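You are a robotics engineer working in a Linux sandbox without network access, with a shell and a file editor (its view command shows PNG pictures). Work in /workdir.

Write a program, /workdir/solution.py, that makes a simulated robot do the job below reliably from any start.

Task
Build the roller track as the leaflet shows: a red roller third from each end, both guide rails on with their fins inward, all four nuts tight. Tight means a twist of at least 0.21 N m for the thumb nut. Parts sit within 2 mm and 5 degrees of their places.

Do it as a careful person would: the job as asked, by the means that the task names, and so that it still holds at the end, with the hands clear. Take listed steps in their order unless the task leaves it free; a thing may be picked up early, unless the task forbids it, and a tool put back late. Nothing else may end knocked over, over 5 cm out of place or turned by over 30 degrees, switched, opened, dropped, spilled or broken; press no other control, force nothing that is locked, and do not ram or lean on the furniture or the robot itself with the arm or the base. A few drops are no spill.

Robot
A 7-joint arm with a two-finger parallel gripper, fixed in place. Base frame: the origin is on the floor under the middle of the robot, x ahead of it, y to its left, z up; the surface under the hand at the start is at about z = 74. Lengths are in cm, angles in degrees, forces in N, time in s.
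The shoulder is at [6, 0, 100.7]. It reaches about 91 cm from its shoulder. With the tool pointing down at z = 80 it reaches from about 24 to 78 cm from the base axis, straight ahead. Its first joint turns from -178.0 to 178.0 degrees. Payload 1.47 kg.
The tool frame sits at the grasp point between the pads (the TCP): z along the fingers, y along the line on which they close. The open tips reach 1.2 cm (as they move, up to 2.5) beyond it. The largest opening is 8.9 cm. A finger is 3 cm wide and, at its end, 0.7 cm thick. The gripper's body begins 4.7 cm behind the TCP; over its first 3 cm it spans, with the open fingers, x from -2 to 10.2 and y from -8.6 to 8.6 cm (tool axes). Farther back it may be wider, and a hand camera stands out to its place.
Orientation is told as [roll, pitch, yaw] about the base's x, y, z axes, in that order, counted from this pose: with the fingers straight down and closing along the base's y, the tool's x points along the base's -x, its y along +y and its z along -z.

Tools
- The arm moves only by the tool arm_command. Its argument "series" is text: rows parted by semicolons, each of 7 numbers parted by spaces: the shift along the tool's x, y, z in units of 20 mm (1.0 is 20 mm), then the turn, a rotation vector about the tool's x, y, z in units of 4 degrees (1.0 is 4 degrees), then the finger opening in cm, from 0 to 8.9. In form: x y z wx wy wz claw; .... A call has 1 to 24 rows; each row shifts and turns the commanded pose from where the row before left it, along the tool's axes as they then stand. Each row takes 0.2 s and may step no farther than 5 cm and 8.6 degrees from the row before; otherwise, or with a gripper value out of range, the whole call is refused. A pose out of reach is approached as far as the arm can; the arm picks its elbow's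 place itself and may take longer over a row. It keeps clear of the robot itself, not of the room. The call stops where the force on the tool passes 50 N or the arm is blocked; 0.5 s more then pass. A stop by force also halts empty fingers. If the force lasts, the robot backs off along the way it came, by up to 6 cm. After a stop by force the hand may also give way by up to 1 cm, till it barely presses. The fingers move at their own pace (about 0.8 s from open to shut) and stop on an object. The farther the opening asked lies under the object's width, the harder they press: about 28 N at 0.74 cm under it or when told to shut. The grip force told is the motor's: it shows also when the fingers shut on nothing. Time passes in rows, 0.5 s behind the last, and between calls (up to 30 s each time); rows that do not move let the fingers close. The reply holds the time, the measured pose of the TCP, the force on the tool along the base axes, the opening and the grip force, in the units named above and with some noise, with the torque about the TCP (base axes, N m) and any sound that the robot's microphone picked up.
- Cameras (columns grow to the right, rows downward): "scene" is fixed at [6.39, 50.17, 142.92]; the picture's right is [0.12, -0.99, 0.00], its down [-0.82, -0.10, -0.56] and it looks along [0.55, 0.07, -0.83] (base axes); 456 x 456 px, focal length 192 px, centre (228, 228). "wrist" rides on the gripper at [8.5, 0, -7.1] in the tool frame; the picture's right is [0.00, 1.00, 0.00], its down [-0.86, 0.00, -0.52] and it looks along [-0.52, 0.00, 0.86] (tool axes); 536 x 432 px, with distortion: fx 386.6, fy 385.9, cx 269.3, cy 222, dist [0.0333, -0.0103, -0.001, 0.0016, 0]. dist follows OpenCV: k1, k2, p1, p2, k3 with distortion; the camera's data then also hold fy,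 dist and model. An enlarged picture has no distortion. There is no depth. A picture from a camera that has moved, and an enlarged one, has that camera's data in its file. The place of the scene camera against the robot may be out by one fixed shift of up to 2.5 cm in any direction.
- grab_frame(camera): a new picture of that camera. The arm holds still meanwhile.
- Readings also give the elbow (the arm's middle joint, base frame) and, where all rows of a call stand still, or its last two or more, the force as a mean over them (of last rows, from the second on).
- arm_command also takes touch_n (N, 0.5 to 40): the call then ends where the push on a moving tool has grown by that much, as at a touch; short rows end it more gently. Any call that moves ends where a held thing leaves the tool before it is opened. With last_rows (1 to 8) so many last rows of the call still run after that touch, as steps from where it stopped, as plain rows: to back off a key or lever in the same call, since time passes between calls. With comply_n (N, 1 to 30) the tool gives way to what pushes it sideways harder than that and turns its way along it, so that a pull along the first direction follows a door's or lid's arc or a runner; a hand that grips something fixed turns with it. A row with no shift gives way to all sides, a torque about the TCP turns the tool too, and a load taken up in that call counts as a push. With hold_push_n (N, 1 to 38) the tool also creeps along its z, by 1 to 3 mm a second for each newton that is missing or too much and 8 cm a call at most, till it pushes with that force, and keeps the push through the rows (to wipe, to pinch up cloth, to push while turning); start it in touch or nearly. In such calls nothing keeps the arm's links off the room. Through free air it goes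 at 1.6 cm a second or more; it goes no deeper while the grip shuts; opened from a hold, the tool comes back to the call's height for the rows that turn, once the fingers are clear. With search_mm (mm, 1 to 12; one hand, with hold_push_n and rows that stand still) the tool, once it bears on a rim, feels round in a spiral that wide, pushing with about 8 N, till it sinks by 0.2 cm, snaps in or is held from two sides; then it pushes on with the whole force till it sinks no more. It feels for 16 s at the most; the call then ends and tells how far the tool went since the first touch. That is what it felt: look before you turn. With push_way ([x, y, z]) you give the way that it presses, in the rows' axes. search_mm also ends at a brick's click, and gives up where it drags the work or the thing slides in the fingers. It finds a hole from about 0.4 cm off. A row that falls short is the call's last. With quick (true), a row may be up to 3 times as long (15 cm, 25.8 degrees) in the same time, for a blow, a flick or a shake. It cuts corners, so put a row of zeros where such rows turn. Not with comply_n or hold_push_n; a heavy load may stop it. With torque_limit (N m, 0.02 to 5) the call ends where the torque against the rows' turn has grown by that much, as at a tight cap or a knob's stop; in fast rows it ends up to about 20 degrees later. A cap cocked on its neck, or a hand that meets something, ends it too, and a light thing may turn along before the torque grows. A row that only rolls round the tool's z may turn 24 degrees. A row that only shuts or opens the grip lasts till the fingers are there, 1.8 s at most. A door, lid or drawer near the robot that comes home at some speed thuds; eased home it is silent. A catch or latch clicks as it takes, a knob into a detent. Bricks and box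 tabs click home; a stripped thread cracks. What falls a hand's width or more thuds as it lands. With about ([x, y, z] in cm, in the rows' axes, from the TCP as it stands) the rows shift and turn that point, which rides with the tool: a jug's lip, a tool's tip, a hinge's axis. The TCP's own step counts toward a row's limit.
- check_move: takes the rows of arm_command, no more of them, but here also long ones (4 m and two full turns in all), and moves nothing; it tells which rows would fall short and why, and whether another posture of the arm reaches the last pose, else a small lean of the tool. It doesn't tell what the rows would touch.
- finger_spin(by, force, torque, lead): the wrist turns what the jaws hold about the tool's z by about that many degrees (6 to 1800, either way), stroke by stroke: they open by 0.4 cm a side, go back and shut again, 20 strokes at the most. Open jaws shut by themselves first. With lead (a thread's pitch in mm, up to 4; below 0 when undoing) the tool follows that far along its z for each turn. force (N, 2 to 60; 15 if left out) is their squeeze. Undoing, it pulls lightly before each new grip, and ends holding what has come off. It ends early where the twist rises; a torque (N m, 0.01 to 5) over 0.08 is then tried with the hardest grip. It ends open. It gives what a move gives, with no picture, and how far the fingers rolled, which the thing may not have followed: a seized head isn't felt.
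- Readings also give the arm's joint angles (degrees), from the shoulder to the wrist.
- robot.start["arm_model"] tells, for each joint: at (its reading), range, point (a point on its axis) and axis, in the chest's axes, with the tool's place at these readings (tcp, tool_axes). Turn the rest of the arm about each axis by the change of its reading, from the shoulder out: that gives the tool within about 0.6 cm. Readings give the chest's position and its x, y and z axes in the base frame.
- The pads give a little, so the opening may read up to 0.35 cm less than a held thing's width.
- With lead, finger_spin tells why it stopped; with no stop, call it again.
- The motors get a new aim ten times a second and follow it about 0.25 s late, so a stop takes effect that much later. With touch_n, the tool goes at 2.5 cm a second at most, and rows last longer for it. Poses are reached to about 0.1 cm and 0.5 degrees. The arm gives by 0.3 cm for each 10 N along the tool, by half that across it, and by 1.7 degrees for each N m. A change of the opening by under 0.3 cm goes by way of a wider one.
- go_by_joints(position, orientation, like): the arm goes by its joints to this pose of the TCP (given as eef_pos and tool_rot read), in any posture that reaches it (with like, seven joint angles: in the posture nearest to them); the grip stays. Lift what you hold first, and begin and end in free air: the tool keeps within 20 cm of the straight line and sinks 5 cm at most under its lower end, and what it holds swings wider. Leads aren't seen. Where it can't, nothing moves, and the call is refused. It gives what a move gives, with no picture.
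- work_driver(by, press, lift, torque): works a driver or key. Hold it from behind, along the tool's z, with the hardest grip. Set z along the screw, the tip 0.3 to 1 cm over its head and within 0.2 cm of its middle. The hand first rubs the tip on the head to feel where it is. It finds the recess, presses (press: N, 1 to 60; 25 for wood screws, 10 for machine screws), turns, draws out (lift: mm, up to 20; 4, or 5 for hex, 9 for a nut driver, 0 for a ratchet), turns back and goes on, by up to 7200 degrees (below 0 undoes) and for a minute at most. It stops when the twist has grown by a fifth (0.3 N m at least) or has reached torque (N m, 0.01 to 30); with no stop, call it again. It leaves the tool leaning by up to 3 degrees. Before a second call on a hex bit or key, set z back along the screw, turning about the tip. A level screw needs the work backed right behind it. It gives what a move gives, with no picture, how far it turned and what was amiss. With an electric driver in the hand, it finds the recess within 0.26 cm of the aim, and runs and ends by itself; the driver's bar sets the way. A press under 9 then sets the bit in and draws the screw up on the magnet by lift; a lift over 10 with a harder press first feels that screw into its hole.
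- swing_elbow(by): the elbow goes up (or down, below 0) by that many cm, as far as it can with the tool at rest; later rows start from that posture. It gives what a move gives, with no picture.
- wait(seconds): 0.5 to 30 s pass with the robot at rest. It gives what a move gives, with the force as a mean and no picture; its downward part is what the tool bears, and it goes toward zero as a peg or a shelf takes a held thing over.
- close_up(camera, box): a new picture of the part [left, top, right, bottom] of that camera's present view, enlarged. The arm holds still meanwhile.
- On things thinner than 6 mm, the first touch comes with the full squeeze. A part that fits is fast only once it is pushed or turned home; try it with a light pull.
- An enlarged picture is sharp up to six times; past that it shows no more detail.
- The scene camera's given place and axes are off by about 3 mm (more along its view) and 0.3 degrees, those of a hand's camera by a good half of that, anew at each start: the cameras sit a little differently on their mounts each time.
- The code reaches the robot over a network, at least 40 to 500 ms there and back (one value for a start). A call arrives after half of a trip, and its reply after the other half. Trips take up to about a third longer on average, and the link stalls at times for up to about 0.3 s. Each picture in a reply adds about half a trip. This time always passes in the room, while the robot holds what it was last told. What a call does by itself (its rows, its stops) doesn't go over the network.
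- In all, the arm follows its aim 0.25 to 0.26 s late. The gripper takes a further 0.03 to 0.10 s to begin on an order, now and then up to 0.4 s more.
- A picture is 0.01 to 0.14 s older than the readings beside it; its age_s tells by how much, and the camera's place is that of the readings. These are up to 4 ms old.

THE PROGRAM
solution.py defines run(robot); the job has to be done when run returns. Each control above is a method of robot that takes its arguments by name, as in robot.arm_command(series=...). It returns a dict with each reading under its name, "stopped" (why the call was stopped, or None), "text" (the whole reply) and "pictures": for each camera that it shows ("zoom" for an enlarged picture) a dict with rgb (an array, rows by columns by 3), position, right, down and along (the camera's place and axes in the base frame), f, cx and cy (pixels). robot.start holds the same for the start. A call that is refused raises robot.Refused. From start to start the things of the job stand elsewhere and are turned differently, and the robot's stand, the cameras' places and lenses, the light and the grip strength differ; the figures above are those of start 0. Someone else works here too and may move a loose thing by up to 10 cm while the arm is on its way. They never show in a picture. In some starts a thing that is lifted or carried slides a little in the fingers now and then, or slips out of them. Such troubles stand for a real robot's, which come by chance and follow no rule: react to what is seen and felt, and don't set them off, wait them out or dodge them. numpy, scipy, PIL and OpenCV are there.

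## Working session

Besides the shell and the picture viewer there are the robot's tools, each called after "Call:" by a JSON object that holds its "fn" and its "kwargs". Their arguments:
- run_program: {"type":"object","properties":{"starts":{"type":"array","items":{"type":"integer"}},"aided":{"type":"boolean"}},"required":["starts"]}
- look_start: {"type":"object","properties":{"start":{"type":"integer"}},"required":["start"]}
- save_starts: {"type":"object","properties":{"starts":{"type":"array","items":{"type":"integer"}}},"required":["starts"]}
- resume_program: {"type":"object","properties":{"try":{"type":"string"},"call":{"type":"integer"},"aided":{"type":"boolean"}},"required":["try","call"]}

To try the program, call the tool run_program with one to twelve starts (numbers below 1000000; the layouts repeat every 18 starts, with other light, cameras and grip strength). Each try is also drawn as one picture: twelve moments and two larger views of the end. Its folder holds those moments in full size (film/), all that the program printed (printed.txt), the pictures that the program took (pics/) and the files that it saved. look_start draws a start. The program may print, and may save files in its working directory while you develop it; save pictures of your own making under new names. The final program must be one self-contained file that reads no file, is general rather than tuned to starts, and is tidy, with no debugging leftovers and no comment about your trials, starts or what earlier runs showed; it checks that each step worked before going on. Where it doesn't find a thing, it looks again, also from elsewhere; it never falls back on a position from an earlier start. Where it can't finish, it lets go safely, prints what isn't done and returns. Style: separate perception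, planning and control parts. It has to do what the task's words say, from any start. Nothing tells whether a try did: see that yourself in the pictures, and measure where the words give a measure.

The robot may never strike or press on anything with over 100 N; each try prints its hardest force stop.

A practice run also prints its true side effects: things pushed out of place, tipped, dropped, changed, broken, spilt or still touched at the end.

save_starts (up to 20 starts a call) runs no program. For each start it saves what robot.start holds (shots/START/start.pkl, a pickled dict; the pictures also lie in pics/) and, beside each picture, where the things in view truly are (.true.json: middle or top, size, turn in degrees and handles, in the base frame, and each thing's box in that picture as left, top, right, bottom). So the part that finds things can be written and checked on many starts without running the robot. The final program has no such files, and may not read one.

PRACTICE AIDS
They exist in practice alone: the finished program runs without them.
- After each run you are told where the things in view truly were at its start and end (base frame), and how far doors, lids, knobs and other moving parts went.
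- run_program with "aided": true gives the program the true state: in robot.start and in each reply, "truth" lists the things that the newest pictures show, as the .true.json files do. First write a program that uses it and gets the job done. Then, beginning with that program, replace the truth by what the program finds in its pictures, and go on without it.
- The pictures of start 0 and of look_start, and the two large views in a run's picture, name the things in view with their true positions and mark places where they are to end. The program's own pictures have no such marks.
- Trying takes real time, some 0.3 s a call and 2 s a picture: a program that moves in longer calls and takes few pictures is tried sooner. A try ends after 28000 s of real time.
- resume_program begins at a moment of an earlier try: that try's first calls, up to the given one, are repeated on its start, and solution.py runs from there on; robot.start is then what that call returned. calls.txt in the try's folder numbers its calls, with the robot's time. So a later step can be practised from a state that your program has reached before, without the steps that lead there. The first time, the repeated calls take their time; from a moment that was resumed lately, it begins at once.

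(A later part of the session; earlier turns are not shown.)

```bash
cd /workdir/runs; sed -n '/===== far guide rail 0/,/===== near left nut/p' 016_start17/log.txt | grep -E '^#|hold_push' | cut -c1-260 | head -90; for s in 0 1 9 17; do grep -E '^# check .*rail' 016_start$s/log.txt; done
```

```text
# ===== far guide rail 0
# hint [51.017, 47.554, 74.033] 0.474 [([51.0, 47.5, 74.3], 0.79)]
# refit [50.872, 47.671, 74.317] tilt 6.315 dev 0.455
# drag [51.6, 48.213, 77.066] [1.442, 1.386, 0.0]
235 arm_co 8 {'hold_push_n': 6} t 473.6 [53.05, 49.74, 76.47] [-10.2, 0.0, 133.9] F [-2.0, -3.2, 5.1] T [-0.08, 0.05, -0.01] g 0.0 18.9 J [51, 49, -5, 81, 6, 39, 90]  
# hint [52.353, 48.937, 74.033] 0.795 [([50.8, 47.6, 74.3], 0.82)]
# hint [50.804, 47.648, 74.348] 0.824 [([50.7, 47.8, 74.3], 0.85)]
# refit [50.748, 47.714, 74.319] tilt 6.866 dev 0.779
# refit [50.849, 47.538, 74.145] tilt 4.818 dev 0.119
# drag [51.55, 48.17, 77.066] [1.437, 1.391, 0.0]
250 arm_co 8 {'hold_push_n': 6} t 515.8 [53.08, 49.67, 76.47] [-10.0, 0.0, 133.9] F [-1.2, -2.3, 3.7] T [-0.04, 0.05, 0.03] g 0.0 17.9 J [49, 49, -3, 81, 3, 39, 91]  
# hint [52.3, 48.896, 74.033] 0.852 [([50.8, 47.6, 74.3], 0.84)]
# hint [50.828, 47.568, 74.349] 0.838 [([50.6, 47.9, 74.4], 0.83)]
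# refit [50.491, 47.926, 74.391] tilt 9.288 dev 1.539
# refit [50.812, 47.516, 74.148] tilt 4.758 dev 0.136
# drag [51.525, 48.13, 77.066] [1.432, 1.396, 0.0]
# hint [50.842, 47.463, 74.033] 0.834 [([50.5, 47.9, 74.4], 0.85)]
# refit [50.454, 47.973, 74.408] tilt 9.798 dev 1.708
# refit [50.835, 47.489, 74.179] tilt 4.412 dev 0.156
# drag [51.544, 48.104, 77.066] [1.432, 1.397, 0.0]
280 arm_co 8 {'hold_push_n': 6} t 595.4 [53.05, 49.76, 76.47] [-10.1, 0.0, 134.3] F [-1.3, -1.9, 5.8] T [-0.04, 0.01, -0.01] g 0.02 18.3 J [48, 49, -2, 81, 1, 39, 92]  
# hint [52.292, 48.834, 74.033] 0.854 [([50.8, 47.4, 74.3], 0.82)]
# hint [50.837, 47.438, 74.276] 0.821 []
# hint [50.836, 47.46, 74.033] 0.462 []
# hint [41.945, 32.811, 74.033] 0.407 [([41.8, 32.3, 74.3], 0.43), ([50.8, 47.5, 74.0], 0.58)]
# hint [50.792, 47.502, 74.033] 0.585 [([50.8, 47.5, 74.3], 0.84)]
# refit [50.794, 47.468, 74.301] tilt 5.644 dev 0.31
# drag [51.472, 48.069, 77.066] [2.14, 2.103, 0.0]
298 arm_co 12 {'hold_push_n': 6} t 645.1 [53.74, 50.37, 76.48] [-9.7, 0.0, 134.8] F [-2.2, -1.7, 5.3] T [-0.09, 0.06, 0.04] g 0.0 20.1 J [46, 51, 1, 77, -2, 42, 93]  
# hint [52.931, 49.502, 74.033] 0.837 [([50.8, 47.5, 74.3], 0.85)]
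# hint [50.766, 47.474, 74.346] 0.846 [([51.0, 47.3, 74.3], 0.64)]
# refit [51.043, 47.254, 74.299] tilt 9.404 dev 0.952
# refit [50.749, 47.435, 74.102] tilt 4.09 dev 0.096
# drag [51.44, 48.075, 77.066] [2.135, 2.108, 0.0]
314 arm_co 13 {'hold_push_n': 6} t 689.4 [53.75, 50.34, 76.46] [-10.1, 0.1, 134.6] F [-2.0, -1.8, 4.7] T [-0.01, 0.07, 0.02] g 0.01 20.7 J [46, 51, 1, 78, -2, 41, 93]  
# hint [52.895, 49.512, 74.033] 0.642 [([50.8, 47.5, 74.3], 0.85)]
# hint [50.762, 47.494, 74.299] 0.85 [([50.7, 47.6, 74.3], 0.68)]
# refit [50.72, 47.575, 74.316] tilt 6.608 dev 0.595
# refit [50.751, 47.455, 74.12] tilt 3.769 dev 0.128
# drag [51.448, 48.089, 77.066] [2.134, 2.109, 0.0]
330 arm_co 12 {'hold_push_n': 6} t 733.8 [53.66, 50.28, 76.45] [-10.0, 0.0, 134.6] F [-1.9, -1.6, 5.1] T [-0.06, 0.05, 0.02] g 0.0 17.8 J [46, 51, 1, 78, -2, 41, 93]  
# SETBACK could not get hold of the part
# ===== far guide rail 1
# hint [51.115, 47.139, 74.128] 0.759 [([50.9, 47.3, 74.2], 0.83)]
# refit [51.163, 47.086, 74.284] tilt 9.622 dev 1.344
# refit [50.775, 47.394, 74.118] tilt 4.214 dev 0.101
# drag [51.44, 48.059, 77.066] [2.134, 2.108, 0.0]
346 arm_co 13 {'hold_push_n': 6} t 778.0 [53.62, 50.33, 76.46] [-10.1, 0.0, 134.5] F [-2.9, -2.5, 4.9] T [-0.01, 0.04, 0.01] g 0.01 19.1 J [47, 51, -1, 78, 0, 41, 92]  
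# hint [52.895, 49.497, 74.033] 0.826 [([50.7, 47.6, 74.3], 0.83)]
# hint [50.684, 47.574, 74.32] 0.834 [([50.9, 47.4, 74.3], 0.83)]
# refit [50.846, 47.4, 74.288] tilt 5.601 dev 0.375
# drag [51.464, 48.063, 77.066] [2.135, 2.107, 0.0]
357 arm_co 12 {'hold_push_n': 6} t 808.7 [53.55, 50.29, 76.46] [-9.9, 0.0, 134.7] F [-1.9, -1.4, 4.9] T [-0.06, 0.08, 0.01] g 0.01 20.1 J [47, 51, 0, 78, -1, 41, 92]  
# hint [52.919, 49.5, 74.033] 0.833 [([50.8, 47.5, 74.3], 0.85)]
# hint [50.758, 47.533, 74.298] 0.848 [([50.9, 47.4, 74.3], 0.88)]
# refit [50.941, 47.367, 74.316] tilt 7.847 dev 0.605
# refit [50.759, 47.46, 74.145] tilt 4.272 dev 0.172
# drag [51.46, 48.089, 77.066] [2.135, 2.107, 0.0]
372 arm_co 13 {'hold_push_n': 6} t 851.4 [53.87, 50.3, 76.46] [-10.0, 0.1, 134.9] F [-2.1, -2.0, 4.1] T [-0.01, 0.05, 0.0] g 0.0 20.2 J [46, 51, 0, 78, -1, 41, 92]  
# hint [52.915, 49.525, 74.033] 0.883 [([50.7, 47.5, 74.3], 0.83)]
# hint [50.731, 47.548, 74.315] 0.826 [([50.9, 47.4, 74.3], 0.79)]
# refit [51.077, 47.233, 74.342] tilt 11.065 dev 1.115
# refit [50.766, 47.454, 74.123] tilt 4.085 dev 0.114
# drag [51.462, 48.091, 77.066] [2.135, 2.108, 0.0]
387 arm_co 12 {'hold_push_n': 6} t 893.6 [53.62, 50.18, 76.46] [-10.0, -0.1, 134.3] F [-2.7, -1.9, 6.3] T [-0.11, 0.0, -0.07] g 0.01 20.5 J [46, 51, 0, 79, -1, 41, 93]  
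# hint [52.916, 49.528, 74.033] 0.79 [([50.7, 47.5, 74.3], 0.87)]
# hint [50.695, 47.53, 74.3] 0.872 []
# hint [50.829, 47.399, 74.033] 0.472 []
# hint [41.995, 32.77, 74.033] 0.405 [([50.7, 47.5, 74.0], 0.59)]
# hint [50.729, 47.472, 74.033] 0.591 [([50.9, 47.3, 74.3], 0.64)]
# refit [50.954, 47.232, 74.315] tilt 6.959 dev 0.848
# refit [50.737, 47.392, 74.14] tilt 3.118 dev 0.113
# drag [51.401, 48.058, 77.066] [2.131, 2.111, 0.0]
411 arm_co 13 {'hold_push_n': 6} t 957.4 [53.75, 50.19, 76.47] [-10.0, 0.0, 134.8] F [-2.4, -1.3, 5.5] T [-0.05, 0.08, -0.02] g 0.0 18.9 J [45, 51, 2, 78, -3, 41, 94]  
# hint [52.854, 49.497, 74.033] 0.64 [([50.8, 47.4, 74.3], 0.81)]
# hint [50.773, 47.426, 74.28] 0.814 []
# hint [50.806, 47.392, 74.033] 0.446 [([51.0, 47.3, 74.3], 0.76)]
# refit [51.042, 47.189, 74.276] tilt 8.151 dev 1.048
# refit [50.756, 47.403, 74.144] tilt 3.759 dev 0.115
# drag [51.237, 47.892, 76.983] [2.131, 2.111, 0.0]
430 arm_co 12 {'hold_push_n': 6} t 1006.5 [53.31, 50.06, 76.92] [0.1, 0.0, -45.4] F [-1.4, -2.4, 7.6] T [-0.09, 0.07, -0.01] g 0.0 19.4 J [31, 62, 29, 60, -29, 64, -76]  
# hint [52.871, 49.511, 74.033] 0.756 [([52.8, 49.5, 74.0], 0.98)]
# refit [52.845, 49.503, 74.158] tilt 2.679 dev 0.137
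# grasp [57.796, 43.1, 77.233] tw -83.95 lean 0.0 1.9 0.435 None
# held rail [-7.99, -1.098, 3.174] was [-7.914, -1.1, 3.174] sup 1.0
#    free [-7.983, -1.053, 2.924] rot [-0.0, -0.41, -0.017] sup 1.0 dev 0.361
# miss [[-14.487, 0.02, 1.8], [14.513, -0.091, 1.851]]
# height 0.354 [[-14.466, 0.033, 0.202], [14.538, 1.421, 0.506]]
# check far guide rail sup 1.0 off [0.017, 0.088, 0.927] True
# check far guide rail sup 0.919 off [0.083, 0.075, 0.314] True
# check near guide rail sup 0.99 off [0.027, 0.114, 0.497] True
# check far guide rail sup 0.992 off [0.049, 0.154, 0.92] True
# check far guide rail sup 0.913 off [0.072, 0.045, 0.602] True
# check near guide rail sup 0.974 off [0.073, 0.089, 0.287] True
# check far guide rail sup 0.963 off [0.007, 0.035, 0.348] True
# check near guide rail sup 0.9 off [0.314, 0.066, 0.738] True
# check near guide rail sup 0.719 off [0.232, 0.169, 0.69] True
# check far guide rail sup 0.737 off [0.145, 0.283, 1.005] True
# check far guide rail sup 0.706 off [0.105, 0.162, 1.131] True
# check near guide rail sup 0.973 off [0.065, 0.032, 0.532] True
# check far guide rail sup 1.0 off [0.056, 0.138, 0.937] True
# check far guide rail sup 0.931 off [0.124, 0.12, 0.377] True
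# check near guide rail sup 0.972 off [0.043, 0.24, 0.691] True
# check far guide rail sup 0.951 off [0.052, 0.035, 0.302] True
# check near guide rail sup 0.976 off [0.056, 0.284, 0.802] True
# check near guide rail sup 0.746 off [0.051, 0.074, 0.235] True
# check far guide rail sup 0.736 off [0.222, 0.369, 1.155] True
# check far guide rail sup 0.697 off [0.158, 0.214, 1.343] True
# check near guide rail sup 0.994 off [0.035, 0.038, 0.682] True
# check far guide rail sup 0.996 off [0.072, 0.034, 0.799] True
# check far guide rail sup 0.91 off [0.103, 0.135, 0.486] True
# check near guide rail sup 0.992 off [0.049, 0.1, 0.415] True
# check far guide rail sup 0.96 off [0.051, 0.008, 0.298] True
# check near guide rail sup 0.972 off [0.041, 0.354, 0.771] True
# check near guide rail sup 0.689 off [0.315, 0.07, 0.922] True
# check far guide rail sup 0.745 off [0.172, 0.135, 0.832] True
# check far guide rail sup 0.685 off [0.193, 0.168, 1.254] True
# check near guide rail sup 0.998 off [0.011, 0.014, 0.629] True
# check far guide rail sup 1.0 off [0.017, 0.088, 0.927] True
# check far guide rail sup 0.919 off [0.083, 0.075, 0.314] True
# check near guide rail sup 0.984 off [0.029, 0.27, 0.815] True
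# check near guide rail sup 0.935 off [0.107, 0.147, 0.088] True
# check far guide rail sup 0.967 off [0.042, 0.032, 0.381] True
# check near guide rail sup 0.96 off [0.016, 0.249, 0.765] True
# check near guide rail sup 0.752 off [0.065, 0.132, 0.124] True
# check far guide rail sup 0.727 off [0.38, 0.238, 1.237] True
# check far guide rail sup 0.69 off [0.072, 0.277, 1.398] True
```

View /workdir/runs/016_start17/film.png

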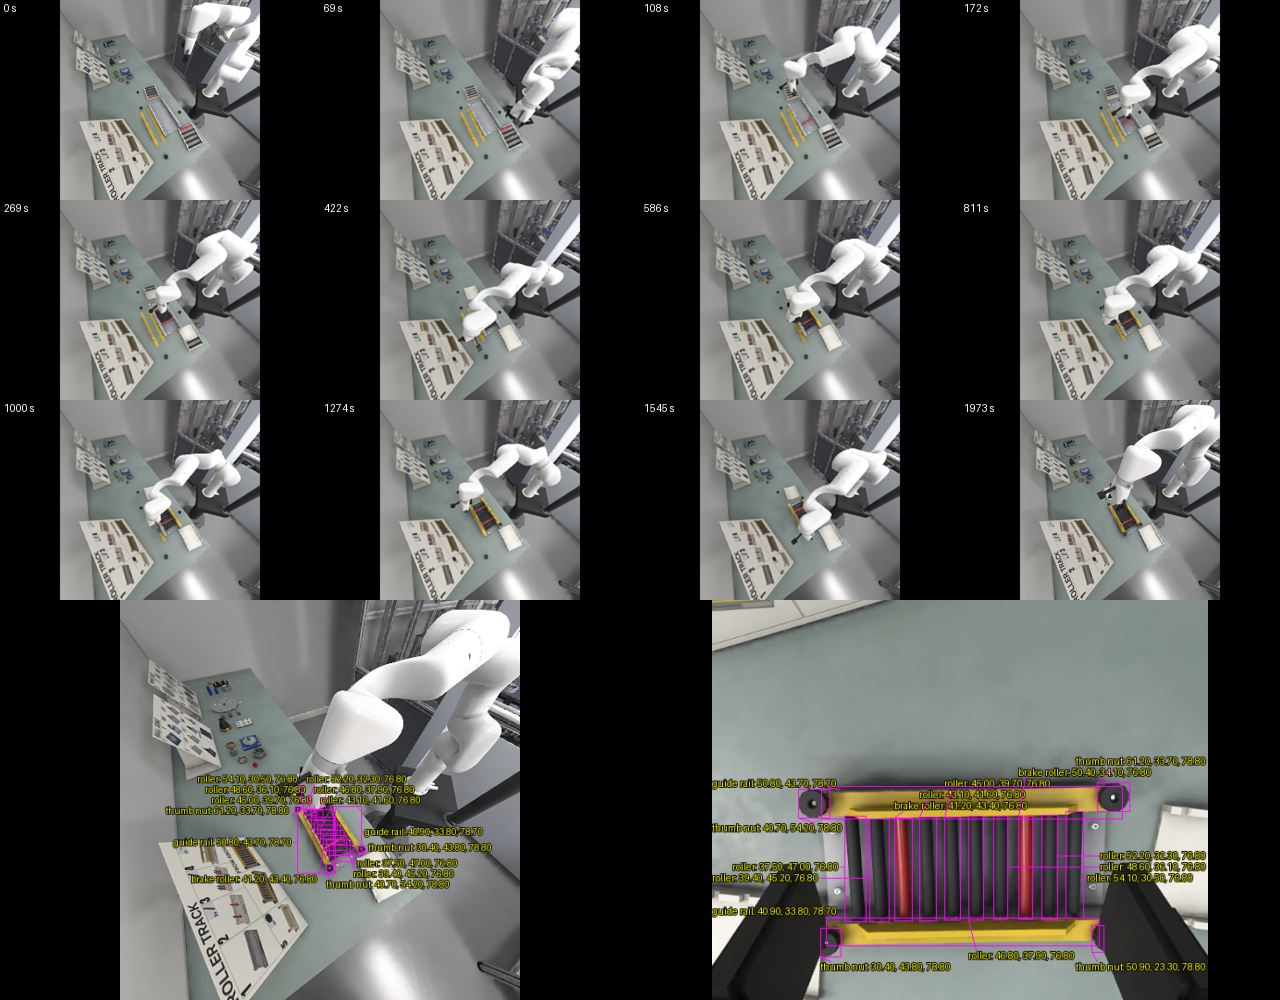

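```bash
cd /workdir; ls; ls dev dev/src; wc -l dev/src/*.py; ls tries 2>/dev/null | tail -20
```

```text
__pycache__
dev
pics
runs
shots
solution.py
start0
dev:
ba0.py
build.sh
c2.npy
common.py
devfoot.py
ed.py
feat_b.npy
feat_n.npy
frames.pkl
geo.py
lib0.py
m_scene0.png
m_scene1.png
m_wrist0.png
m_wrist1.png
mm.py
mont.py
o0.txt
o1.txt
o2.txt
ortho0.py
src
src_bak1
st0.pkl
st1.pkl
survey
t1.py
t2.py
t_cal.py
t_dim.py
t_false.py
t_feat.py
t_find.py
t_frame.py
t_hand.py
t_nut.py
t_parts.py
t_plan.py
t_scene.py
t_show.py
t_stat.py
v.png
x_cal.py
x_m.py
x_nut.py
x_q.py

dev/src:
p1_base.py
p2_percep.py
p2b_parts.py
p3_plan.py
p4_control.py
p5_job.py
  200 dev/src/p1_base.py
  269 dev/src/p2_percep.py
  477 dev/src/p2b_parts.py
  428 dev/src/p3_plan.py
  128 dev/src/p4_control.py
  405 dev/src/p5_job.py
 1907 total
```

```bash
cd /workdir/dev; cat src/p1_base.py src/p2_percep.py
```

```text
"""Builds the roller track: red rollers, black rollers, guide rails, thumb nuts.

Lengths are in cm, angles in degrees, forces in N.  A pose is a 4 x 4 matrix.
Every part has its own axes: x along its length, z up.
"""
from collections import namedtuple
from functools import lru_cache
from itertools import chain, permutations, product

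import cv2
import numpy as np
from scipy import fft
from scipy.spatial.transform import Rotation

# =============================================================================
# Dimensions
# =============================================================================

BENCH_Z = 74.0                     # first guess; measured along with the frame

# Frame: origin on the bench under its middle.
FRAME_HALF_LENGTH = 15.8
FRAME_TOP = 3.6
FRAME_FLOOR = 0.4
COMB_INNER, COMB_OUTER = 5.8, 6.5
WALL_INNER, WALL_OUTER = 6.75, 8.0
SLOT_X = (np.arange(10) - 4.5) * 2.6
SLOT_HALF_MOUTH = 0.64
RED_SLOTS = (2, 7)
SEAT_Z = 2.8                       # axis of a roller that lies in its slots
STUD_X, STUD_Y, STUD_TOP = 14.5, 7.3, 5.0

# Roller: origin in its middle.
ROLLER_RADIUS = 0.7
ROLLER_HALF_BODY = 5.65
ROLLER_HALF_LENGTH = 6.45
ROLLER_CHAMFER = 0.15
PIN_RADIUS = 0.3
REST_Z = 1.6                       # axis of a roller that lies in a rest

# Rail: origin on the underside, midway between the holes; the fin is at +y.
RAIL_HALF_LENGTH = 15.8
RAIL_BACK, RAIL_FRONT = -0.9, 1.5
RAIL_THICKNESS = 0.45
RAIL_HOLE_RADIUS = 0.36
FIN_Y, FIN_THICKNESS = 1.1, 0.7
FIN_FACES = (FIN_Y - FIN_THICKNESS / 2, FIN_Y + FIN_THICKNESS / 2)
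FIN_TOP = 2.3
FIN_HALF_FOOT, FIN_HALF_TOP = 11.45, 9.9

# Thumb nut: a knurled head on a collar; origin in the middle of the collar's underside.
NUT_RADIUS = 1.4
NUT_HEIGHT = 1.4
NUT_HOLE_RADIUS = 0.34
COLLAR_RADIUS, COLLAR_HEIGHT = 0.8, 0.52
NUT_HEAD = np.array([0, 0, (COLLAR_HEIGHT + NUT_HEIGHT) / 2])
THREAD_PITCH_MM = 1.0
ON_STUD = 0.66                     # how high above its place a nut is with the stud's tip in its hole

# Leaflet: a leaning board; origin in the middle of its foot, y towards its back.
LEAFLET_HALF_WIDTH, LEAFLET_HEIGHT, LEAFLET_LEAN = 21.0, 30.0, 27.0

# Hand.
OPEN = 8.9
FINGER_HALF_WIDTH = 1.5
FINGER_THICKNESS = 0.7
TIP = 2.5                          # how far nearly shut fingers reach past the TCP
HAND_DOWN = np.diag([-1.0, 1.0, -1.0])


# =============================================================================
# Geometry
# =============================================================================

def pose(position=(0, 0, 0), rotation=np.eye(3)):
    matrix = np.eye(4)
    matrix[:3, :3], matrix[:3, 3] = rotation, position
    return matrix


def turn(axis, degrees):
    return Rotation.from_euler(axis, degrees, degrees=True).as_matrix()


def flat_pose(x, y, z, yaw):
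    return pose((x, y, z), turn("z", yaw))


def small_pose(vector):
    """The pose of a shift (three numbers) and a rotation vector (three more)."""
    return pose(vector[:3], Rotation.from_rotvec(vector[3:], degrees=True).as_matrix())


def shifted(matrix, shift):
    """The pose moved along the base's axes."""
    return pose(shift) @ matrix


def raised(matrix, height):
    return shifted(matrix, (0, 0, height))


def swung(matrix, degrees):
    """The pose turned round the upright through its origin."""
    return pose(matrix[:3, 3], turn("z", degrees) @ matrix[:3, :3])


def apply(matrix, points):
    return np.asarray(points, float) @ matrix[:3, :3].T + matrix[:3, 3]


def inverse(matrix):
    return pose(-matrix[:3, :3].T @ matrix[:3, 3], matrix[:3, :3].T)


def rotation_vector(rotation):
    return Rotation.from_matrix(rotation).as_rotvec(degrees=True)


def between(a, b, share):
    """The pose that lies that share of the way from a to b."""
    spin = share * rotation_vector(a[:3, :3].T @ b[:3, :3])
    return shifted(a @ small_pose(np.r_[0, 0, 0, spin]), share * (b[:3, 3] - a[:3, 3]))


def heading(vector):
    return np.degrees(np.arctan2(vector[1], vector[0]))


def wrap(degrees, period=360.0):
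    return (degrees + period / 2) % period - period / 2


def spacing(a, b):
    """The level distance between two poses."""
    return np.linalg.norm(a[:2, 3] - b[:2, 3])


def box(xs, ys, zs):
    return np.array([(x, y, z) for x in xs for y in ys for z in zs], float)


def ring(radius, count=48):
    angles = np.arange(count) * 2 * np.pi / count
    return radius * np.c_[np.cos(angles), np.sin(angles)]


def turned(profile, axis):
    """Points on a solid of revolution, given (place along the axis, radius) pairs."""
    return np.vstack([np.insert(ring(radius, 32), axis, place, axis=1) for place, radius in profile])


def tilt(matrix):
    """How far the pose's z axis is from upright."""
    return np.degrees(np.arccos(np.clip(matrix[2, 2], -1, 1)))


class Block:
    """A placed box, grown all round by `rounding`."""

    def __init__(self, placement, xs, ys, zs, rounding=0.0):
        self.low, self.high = np.sort([xs, ys, zs], axis=1).T
        self.local, self.rounding = inverse(placement), rounding
        self.heights = apply(placement, box(xs, ys, zs))[:, 2]

    def distance(self, points):
        local = apply(self.local, points)
        beyond = np.maximum(self.low - local, local - self.high)
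        return np.linalg.norm(np.maximum(beyond, 0), axis=-1) + np.minimum(beyond.max(axis=-1), 0) - self.rounding

    def top_near(self, points, margin):
        """The block's top for points that lie within the margin of it as seen from above, and 0 for the rest."""
        levels = np.linspace(self.heights.min(), self.heights.max(), 3)
        near = np.min([self.distance(points * (1, 1, 0) + (0, 0, z)) for z in levels], axis=0) < margin
        return near * (self.heights.max() + self.rounding)

    def hides(self, points, eye):
        local = apply(self.local, points)
        way = apply(self.local, eye) - local + 1e-9
        first, last = (self.low - local) / way, (self.high - local) / way
        return np.minimum(first, last).max(axis=-1).clip(0.005) < np.maximum(first, last).min(axis=-1).clip(None, 1)


PADS = pose((0, 0, TIP - 0.6))      # where the fingers bear on what they hold, in the tool's axes


def tip_reach(gap):
    """How far the fingertips reach past the TCP at this opening."""
    return np.interp(gap, [0, 3.6, 5.0, 7.0, OPEN], [TIP, TIP - 0.03, 2.3, 1.85, 1.23])


def finger_solids(gap):
    """Convex pieces that enclose both fingers, in the tool's axes."""
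    tip, solids = tip_reach(gap), []
    for side in (-1, 1):
        face = side * gap / 2
        solids += [box((-FINGER_HALF_WIDTH, FINGER_HALF_WIDTH), (face, face + side * FINGER_THICKNESS), (tip, tip - 3.9)),
                   box((-0.9, 0.9), (face + side * 0.3, face + side * 1.4), (tip - 1.3, tip - 4.5)),
                   box((-1.2, 1.2), (face + side * 0.3, face + side * 2.0), (tip - 3.4, tip - 5.5))]
    return solids


# =============================================================================
# Perception
# =============================================================================

def camera_pose(picture):
    left, _, right = np.linalg.svd(np.array([picture["right"], picture["down"], picture["along"]], float).T)
    return pose(picture["position"], left @ right)


class View:
    """A picture of the hand camera, with the camera's pose and the hand's state."""

    def __init__(self, picture, camera, tool, gap):
        self.rgb = picture["rgb"].astype(np.float32)
        self.height, self.width = self.rgb.shape[:2]
        self.focal = np.array([picture["f"], picture.get("fy", picture["f"])], float)
        self.centre = np.array([picture["cx"], picture["cy"]], float)
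        self.distortion = np.array(picture.get("dist", np.zeros(5)), float)
        self.camera, self.tool = camera, tool
        self.screens = []
        self.fingers = self.mask([apply(tool, solid) for solid in finger_solids(gap)], 4)
        self.light = np.percentile(self.rgb[self.fingers == 0, 1], 70)

    def mask(self, solids, margin):
        """The pixels that these convex solids cover, and a margin round them."""
        mask = np.zeros((self.height, self.width), np.uint8)
        for solid in solids:
            cv2.fillConvexPoly(mask, cv2.convexHull(np.int32(np.round(self.project(solid)))), 1)
        return cv2.dilate(mask, np.ones((2 * margin + 1, 2 * margin + 1), np.uint8))

    def project(self, points, camera=None):
        local = apply(inverse(self.camera if camera is None else camera), points)
        depth = np.maximum(local[..., 2], 0.5)
        x, y = local[..., 0] / depth, local[..., 1] / depth
        k1, k2, p1, p2, k3 = self.distortion
        r2 = np.minimum(x * x + y * y, 2.0)
        gain = 1 + r2 * (k1 + r2 * (k2 + r2 * k3))
        bent = np.stack([x * gain + 2 * p1 * x * y + p2 * (r2 + 2 * x * x),
                         y * gain + 2 * p2 * x * y + p1 * (r2 + 2 * y * y)], axis=-1)
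        return bent * self.focal + self.centre

    def sample(self, image, pixels):
        """The image's values at a two-dimensional array of pixel positions."""
        return cv2.remap(image, np.float32(pixels), None, cv2.INTER_LINEAR, borderValue=0)

    def sees(self, pixels):
        pixels = np.asarray(pixels)
        u, v = np.round(pixels[..., 0]).astype(int), np.round(pixels[..., 1]).astype(int)
        inside = (u >= 1) & (u < self.width - 1) & (v >= 1) & (v < self.height - 1)
        return inside & (self.fingers[np.where(inside, v, 0), np.where(inside, u, 0)] == 0)

    def shows(self, points):
        """Which points are in the picture, with neither a finger nor one of the screens in front."""
        shown = self.sees(self.project(points))
        for screen in self.screens:
            shown &= ~screen.hides(points, self.camera[:3, 3])
        return shown

    def values(self, image, points):
        return self.sample(image, self.project(points)[None])[0]

    def eye(self, placement):
        """Where the camera is, in the axes of a placed model."""
        return apply(inverse(placement), self.camera[:3, 3])

    def brightness(self):
        return np.log(self.rgb.mean(axis=2) + 12)

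    def darkness(self):
        """High on black and on red things."""
        return self.rgb[..., 1] / -self.light

    def colour(self, points):
        """Whether what is shown at these points is "red", "black" or neither."""
        points = points[self.shows(points)]
        if not len(points):
            return None
        red, green, _ = self.values(self.rgb, points).T
        if np.median((red + 12) / (green + 12)) > 1.5:
            return "red"
        return "black" if np.percentile(green, 75) < 0.6 * self.light else None

    def yellowness(self):
        return (self.rgb[..., :2].min(axis=2) - self.rgb[..., 2]) / (self.rgb.max(axis=2) + 40)

    def whiteness(self):
        """High on what is paler than the bench, and level on all else."""
        palest = np.log(self.rgb.min(axis=2) + 12)
        return np.maximum(palest, np.percentile(palest[self.fingers == 0], 40))


class Plan:
    """A level grid in the base frame, on which views are redrawn as seen from above."""

    def __init__(self, low, high, z, cell):
        self.low, self.z, self.cell = np.array(low, float), z, cell
        xs, ys = (np.arange(a, b, cell) for a, b in zip(low, high))
        self.points = np.stack([*np.meshgrid(xs, ys), np.full((len(ys), len(xs)), z)], axis=-1)

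    @classmethod
    def under(cls, views, z, cell, limit=60.0):
        """The grid that covers what these views show at height z."""
        corners = []
        for view in views:
            pixels = np.array([(u, v) for u in (0, view.width) for v in (0, view.height)])
            rays = np.c_[(pixels - view.centre) / view.focal, np.ones(4)] @ view.camera[:3, :3].T
            run = (view.camera[2, 3] - z) / np.maximum(-rays[:, 2:], 0.05) * rays[:, :2]
            corners += list(view.camera[:2, 3] + np.clip(run, -limit, limit))
        return cls(np.min(corners, axis=0), np.max(corners, axis=0), z, cell)

    def redraw(self, view, image):
        """The image on the grid, and where the view shows the grid."""
        pixels = view.project(self.points)
        return view.sample(image, pixels), view.sees(pixels)

    def place(self, column, row):
        return self.low + self.cell * np.array([column, row])


# ---- Fitting models to edges -------------------------------------------------

Edges = namedtuple("Edges", "points tangents inward")
Edges.__doc__ = "Points on a model's edges, the edges' directions, and directions towards their marked side."
Fit = namedtuple("Fit", "values found support")
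Fit.__doc__ = "Fitted values, how many edge points were found, and their share of those in view."


def polygon_edges(polygons, step=0.25):
    """Edge points round level polygons whose corners run anticlockwise."""
    points, tangents = [], []
    for polygon in polygons:
        for a, b in zip(polygon, np.roll(polygon, -1, axis=0)):
            length = np.linalg.norm(b - a)
            count = max(1, round(length / step))
            shares = (np.arange(count) + 1) / (count + 1)
            points += list(a + shares[:, None] * (b - a))
            tangents += [(b - a) / length] * count
    tangents = np.array(tangents)
    return Edges(np.array(points), tangents, np.cross((0, 0, 1), tangents))


def rectangle(x0, x1, y0, y1, z):
    (x0, x1), (y0, y1) = sorted((x0, x1)), sorted((y0, y1))
    return np.array([(x0, y0, z), (x1, y0, z), (x1, y1, z), (x0, y1, z)], float)


def find_edges(view, image, edges, placement, camera, reach, least):
    """Searches across the projected edges for steps at which the image rises towards the marked side.

    Returns the points found, their pixels, the edges' normals there, their weights, and how many were in view.
    """
    pixels, ahead, aside = (view.project(apply(placement, edges.points + 0.01 * way), camera)
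                            for way in (0, edges.tangents, edges.inward))
    along = (ahead - pixels) / np.maximum(np.linalg.norm(ahead - pixels, axis=1, keepdims=True), 1e-9)
    normals = along[:, ::-1] * (-1, 1)
    normals *= np.sign(np.sum(normals * (aside - pixels), axis=1, keepdims=True))
    shown = view.shows(apply(placement, edges.points)) & view.sees(pixels + 3 * normals) & view.sees(pixels - 3 * normals)
    points, pixels, along, normals = edges.points[shown], pixels[shown], along[shown], normals[shown]
    if not len(points):
        return points, pixels, normals, np.zeros(0), 0
    offsets = np.arange(-reach - 3, reach + 3.01, 0.5)
    line = pixels[:, None] + offsets[None, :, None] * normals[:, None]
    profile = np.mean([view.sample(image, line + k * along[:, None]) for k in (-1, 0, 1)], axis=0)
    taps = np.arange(-3, 3.01, 0.5)
    kernel = taps * np.exp(-taps ** 2 / 1.6)
    rise = cv2.filter2D(profile, -1, np.float32(2 * kernel / np.abs(kernel).sum())[None])
    peaks = (rise >= np.roll(rise, 1, axis=1)) & (rise > np.roll(rise, -1, axis=1))
    usable = peaks & (np.abs(offsets) <= reach) & view.sees(line - 2 * normals[:, None]) \
        & view.sees(line + 2 * normals[:, None])
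    merit = np.where(usable, rise * np.exp(-(offsets / reach) ** 2), 0)
    rows, best = np.arange(len(points)), np.clip(merit.argmax(axis=1), 1, len(offsets) - 2)
    before, top, after = (rise[rows, best + k] for k in (-1, 0, 1))
    offset = offsets[best] + 0.25 * (before - after) / np.minimum(before - 2 * top + after, -1e-9)
    found = (merit.max(axis=1) > 0) & (top > least)
    weights = np.sqrt(np.minimum(top[found] / (4 * least), 1))
    return points[found], (pixels + offset[:, None] * normals)[found], normals[found], weights, len(points)


def fit_edges(views, images, model, locate, spread, reaches, least, slack=1.2):
    """Fits a model to the edges in several views.

    model(view, placement) gives the model's Edges, and locate(values, view) its placement and the camera's pose.
    The values start at zero and are expected within `spread`; `reaches` are the search widths in pixels, by round.
    An edge must rise by `least`, and counts as found within `slack` pixels.
    """
    spread = np.array(spread, float)
    values = np.zeros(len(spread))
    for reach in np.maximum(reaches, slack + 0.3):
        matches = []
        for view, image in zip(views, images):
            placement, camera = locate(values, view)
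            matches.append(find_edges(view, image, model(view, placement), placement, camera, reach, least))

        def misses(trial):
            result = []
            for view, (points, pixels, normals, weights, _) in zip(views, matches):
                placement, camera = locate(trial, view)
                result.append(weights * np.sum((view.project(apply(placement, points), camera) - pixels) * normals, 1))
            return np.concatenate(result)

        scale = max(slack / 2.4, reach / 5)
        for _ in range(6):
            miss = misses(values)
            slopes = np.array([(misses(values + 1e-3 * unit) - miss) / 1e-3 for unit in np.eye(len(values))]).T
            trust = 1 / (1 + (miss / scale) ** 2) / scale ** 2
            values = values - np.linalg.solve(slopes.T @ (trust[:, None] * slopes) + np.diag(spread ** -2.0),
                                              slopes.T @ (trust * miss) + values / spread ** 2)
    found = np.sum(np.abs(misses(values)) < slack)
    return Fit(values, found, found / max(sum(match[4] for match in matches), 20))


# ---- The frame ---------------------------------------------------------------

def frame_edges():
    """The outlines of the walls' and the teeth's top faces."""
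    ends = np.r_[-FRAME_HALF_LENGTH, np.c_[SLOT_X - SLOT_HALF_MOUTH, SLOT_X + SLOT_HALF_MOUTH].ravel(),
                 FRAME_HALF_LENGTH].reshape(-1, 2)
    faces = []
    for side in (-1, 1):
        faces.append(rectangle(-FRAME_HALF_LENGTH, FRAME_HALF_LENGTH, side * WALL_INNER, side * WALL_OUTER, FRAME_TOP))
        faces += [rectangle(a, b, side * COMB_INNER, side * COMB_OUTER, FRAME_TOP) for a, b in ends]
    return polygon_edges(faces)


def frame_candidates(views, count=4):
    """Poses at which the frame's outline best matches the edges seen at the height of its top."""
    plan = Plan.under(views, BENCH_Z + FRAME_TOP, 0.2)
    total, seen = 0, 0
    for view in views:
        image, shown = plan.redraw(view, view.brightness())
        shown = cv2.erode(np.uint8(shown), np.ones((5, 5), np.uint8))
        slope = cv2.Sobel(image, -1, 1, 0) + 1j * cv2.Sobel(image, -1, 0, 1)
        total, seen = total + shown * slope / (np.abs(slope) + 0.25), seen + shown
    field = fft.fft2(np.complex64(total / np.maximum(seen, 1)), [fft.next_fast_len(n + 90) for n in seen.shape])
    edges, matches = frame_edges(), []
    weights = np.where(np.abs(edges.tangents[:, 1]) > 0.5, 3.0, 1.0)
    for yaw in np.arange(0, 180, 1.5):
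        rotation = turn("z", yaw)
        cells = np.round(edges.points @ rotation.T / plan.cell).astype(int)
        inward = edges.inward @ rotation.T
        pattern = np.zeros(field.shape, np.complex64)
        np.add.at(pattern, (cells[:, 1], cells[:, 0]), weights * (inward[:, 0] + 1j * inward[:, 1]))
        score = fft.ifft2(field * np.conj(fft.fft2(pattern))).real
        row, column = np.unravel_index(score.argmax(), score.shape)
        matches.append((score[row, column], flat_pose(*plan.place(column, row), BENCH_Z, yaw)))
    return [match[1] for match in sorted(matches, key=lambda match: -match[0])[:count]]


def fit_frame(views, frame, reaches, mount_spread=1e-4):
    """Refines the frame's pose and, with views from several sides, the error of the camera's mount."""
    edges = frame_edges()

    def locate(values, view):
        return frame @ flat_pose(*values[:4]), view.camera @ small_pose(values[4:])

    fit = fit_edges(views, [view.brightness() for view in views], lambda view, placement: edges, locate,
                    [1, 1, 0.3, 3] + [mount_spread] * 6, reaches, 0.03)
    return locate(fit.values, views[0])[0], small_pose(fit.values[4:]), fit


def find_frame(view):
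    """The frame's pose, with its y axis away from the robot, if the view shows enough of it."""
    frame, _, fit = max((fit_frame([view], guess, (4, 2, 1.5)) for guess in frame_candidates([view])),
                        key=lambda result: result[2].support)
    if fit.support < 0.8 or view.shows(apply(frame, frame_edges().points)).mean() < 0.4:
        return None
    return frame if frame[:2, 1] @ frame[:2, 3] > 0 else frame @ flat_pose(0, 0, 0, 180)
```

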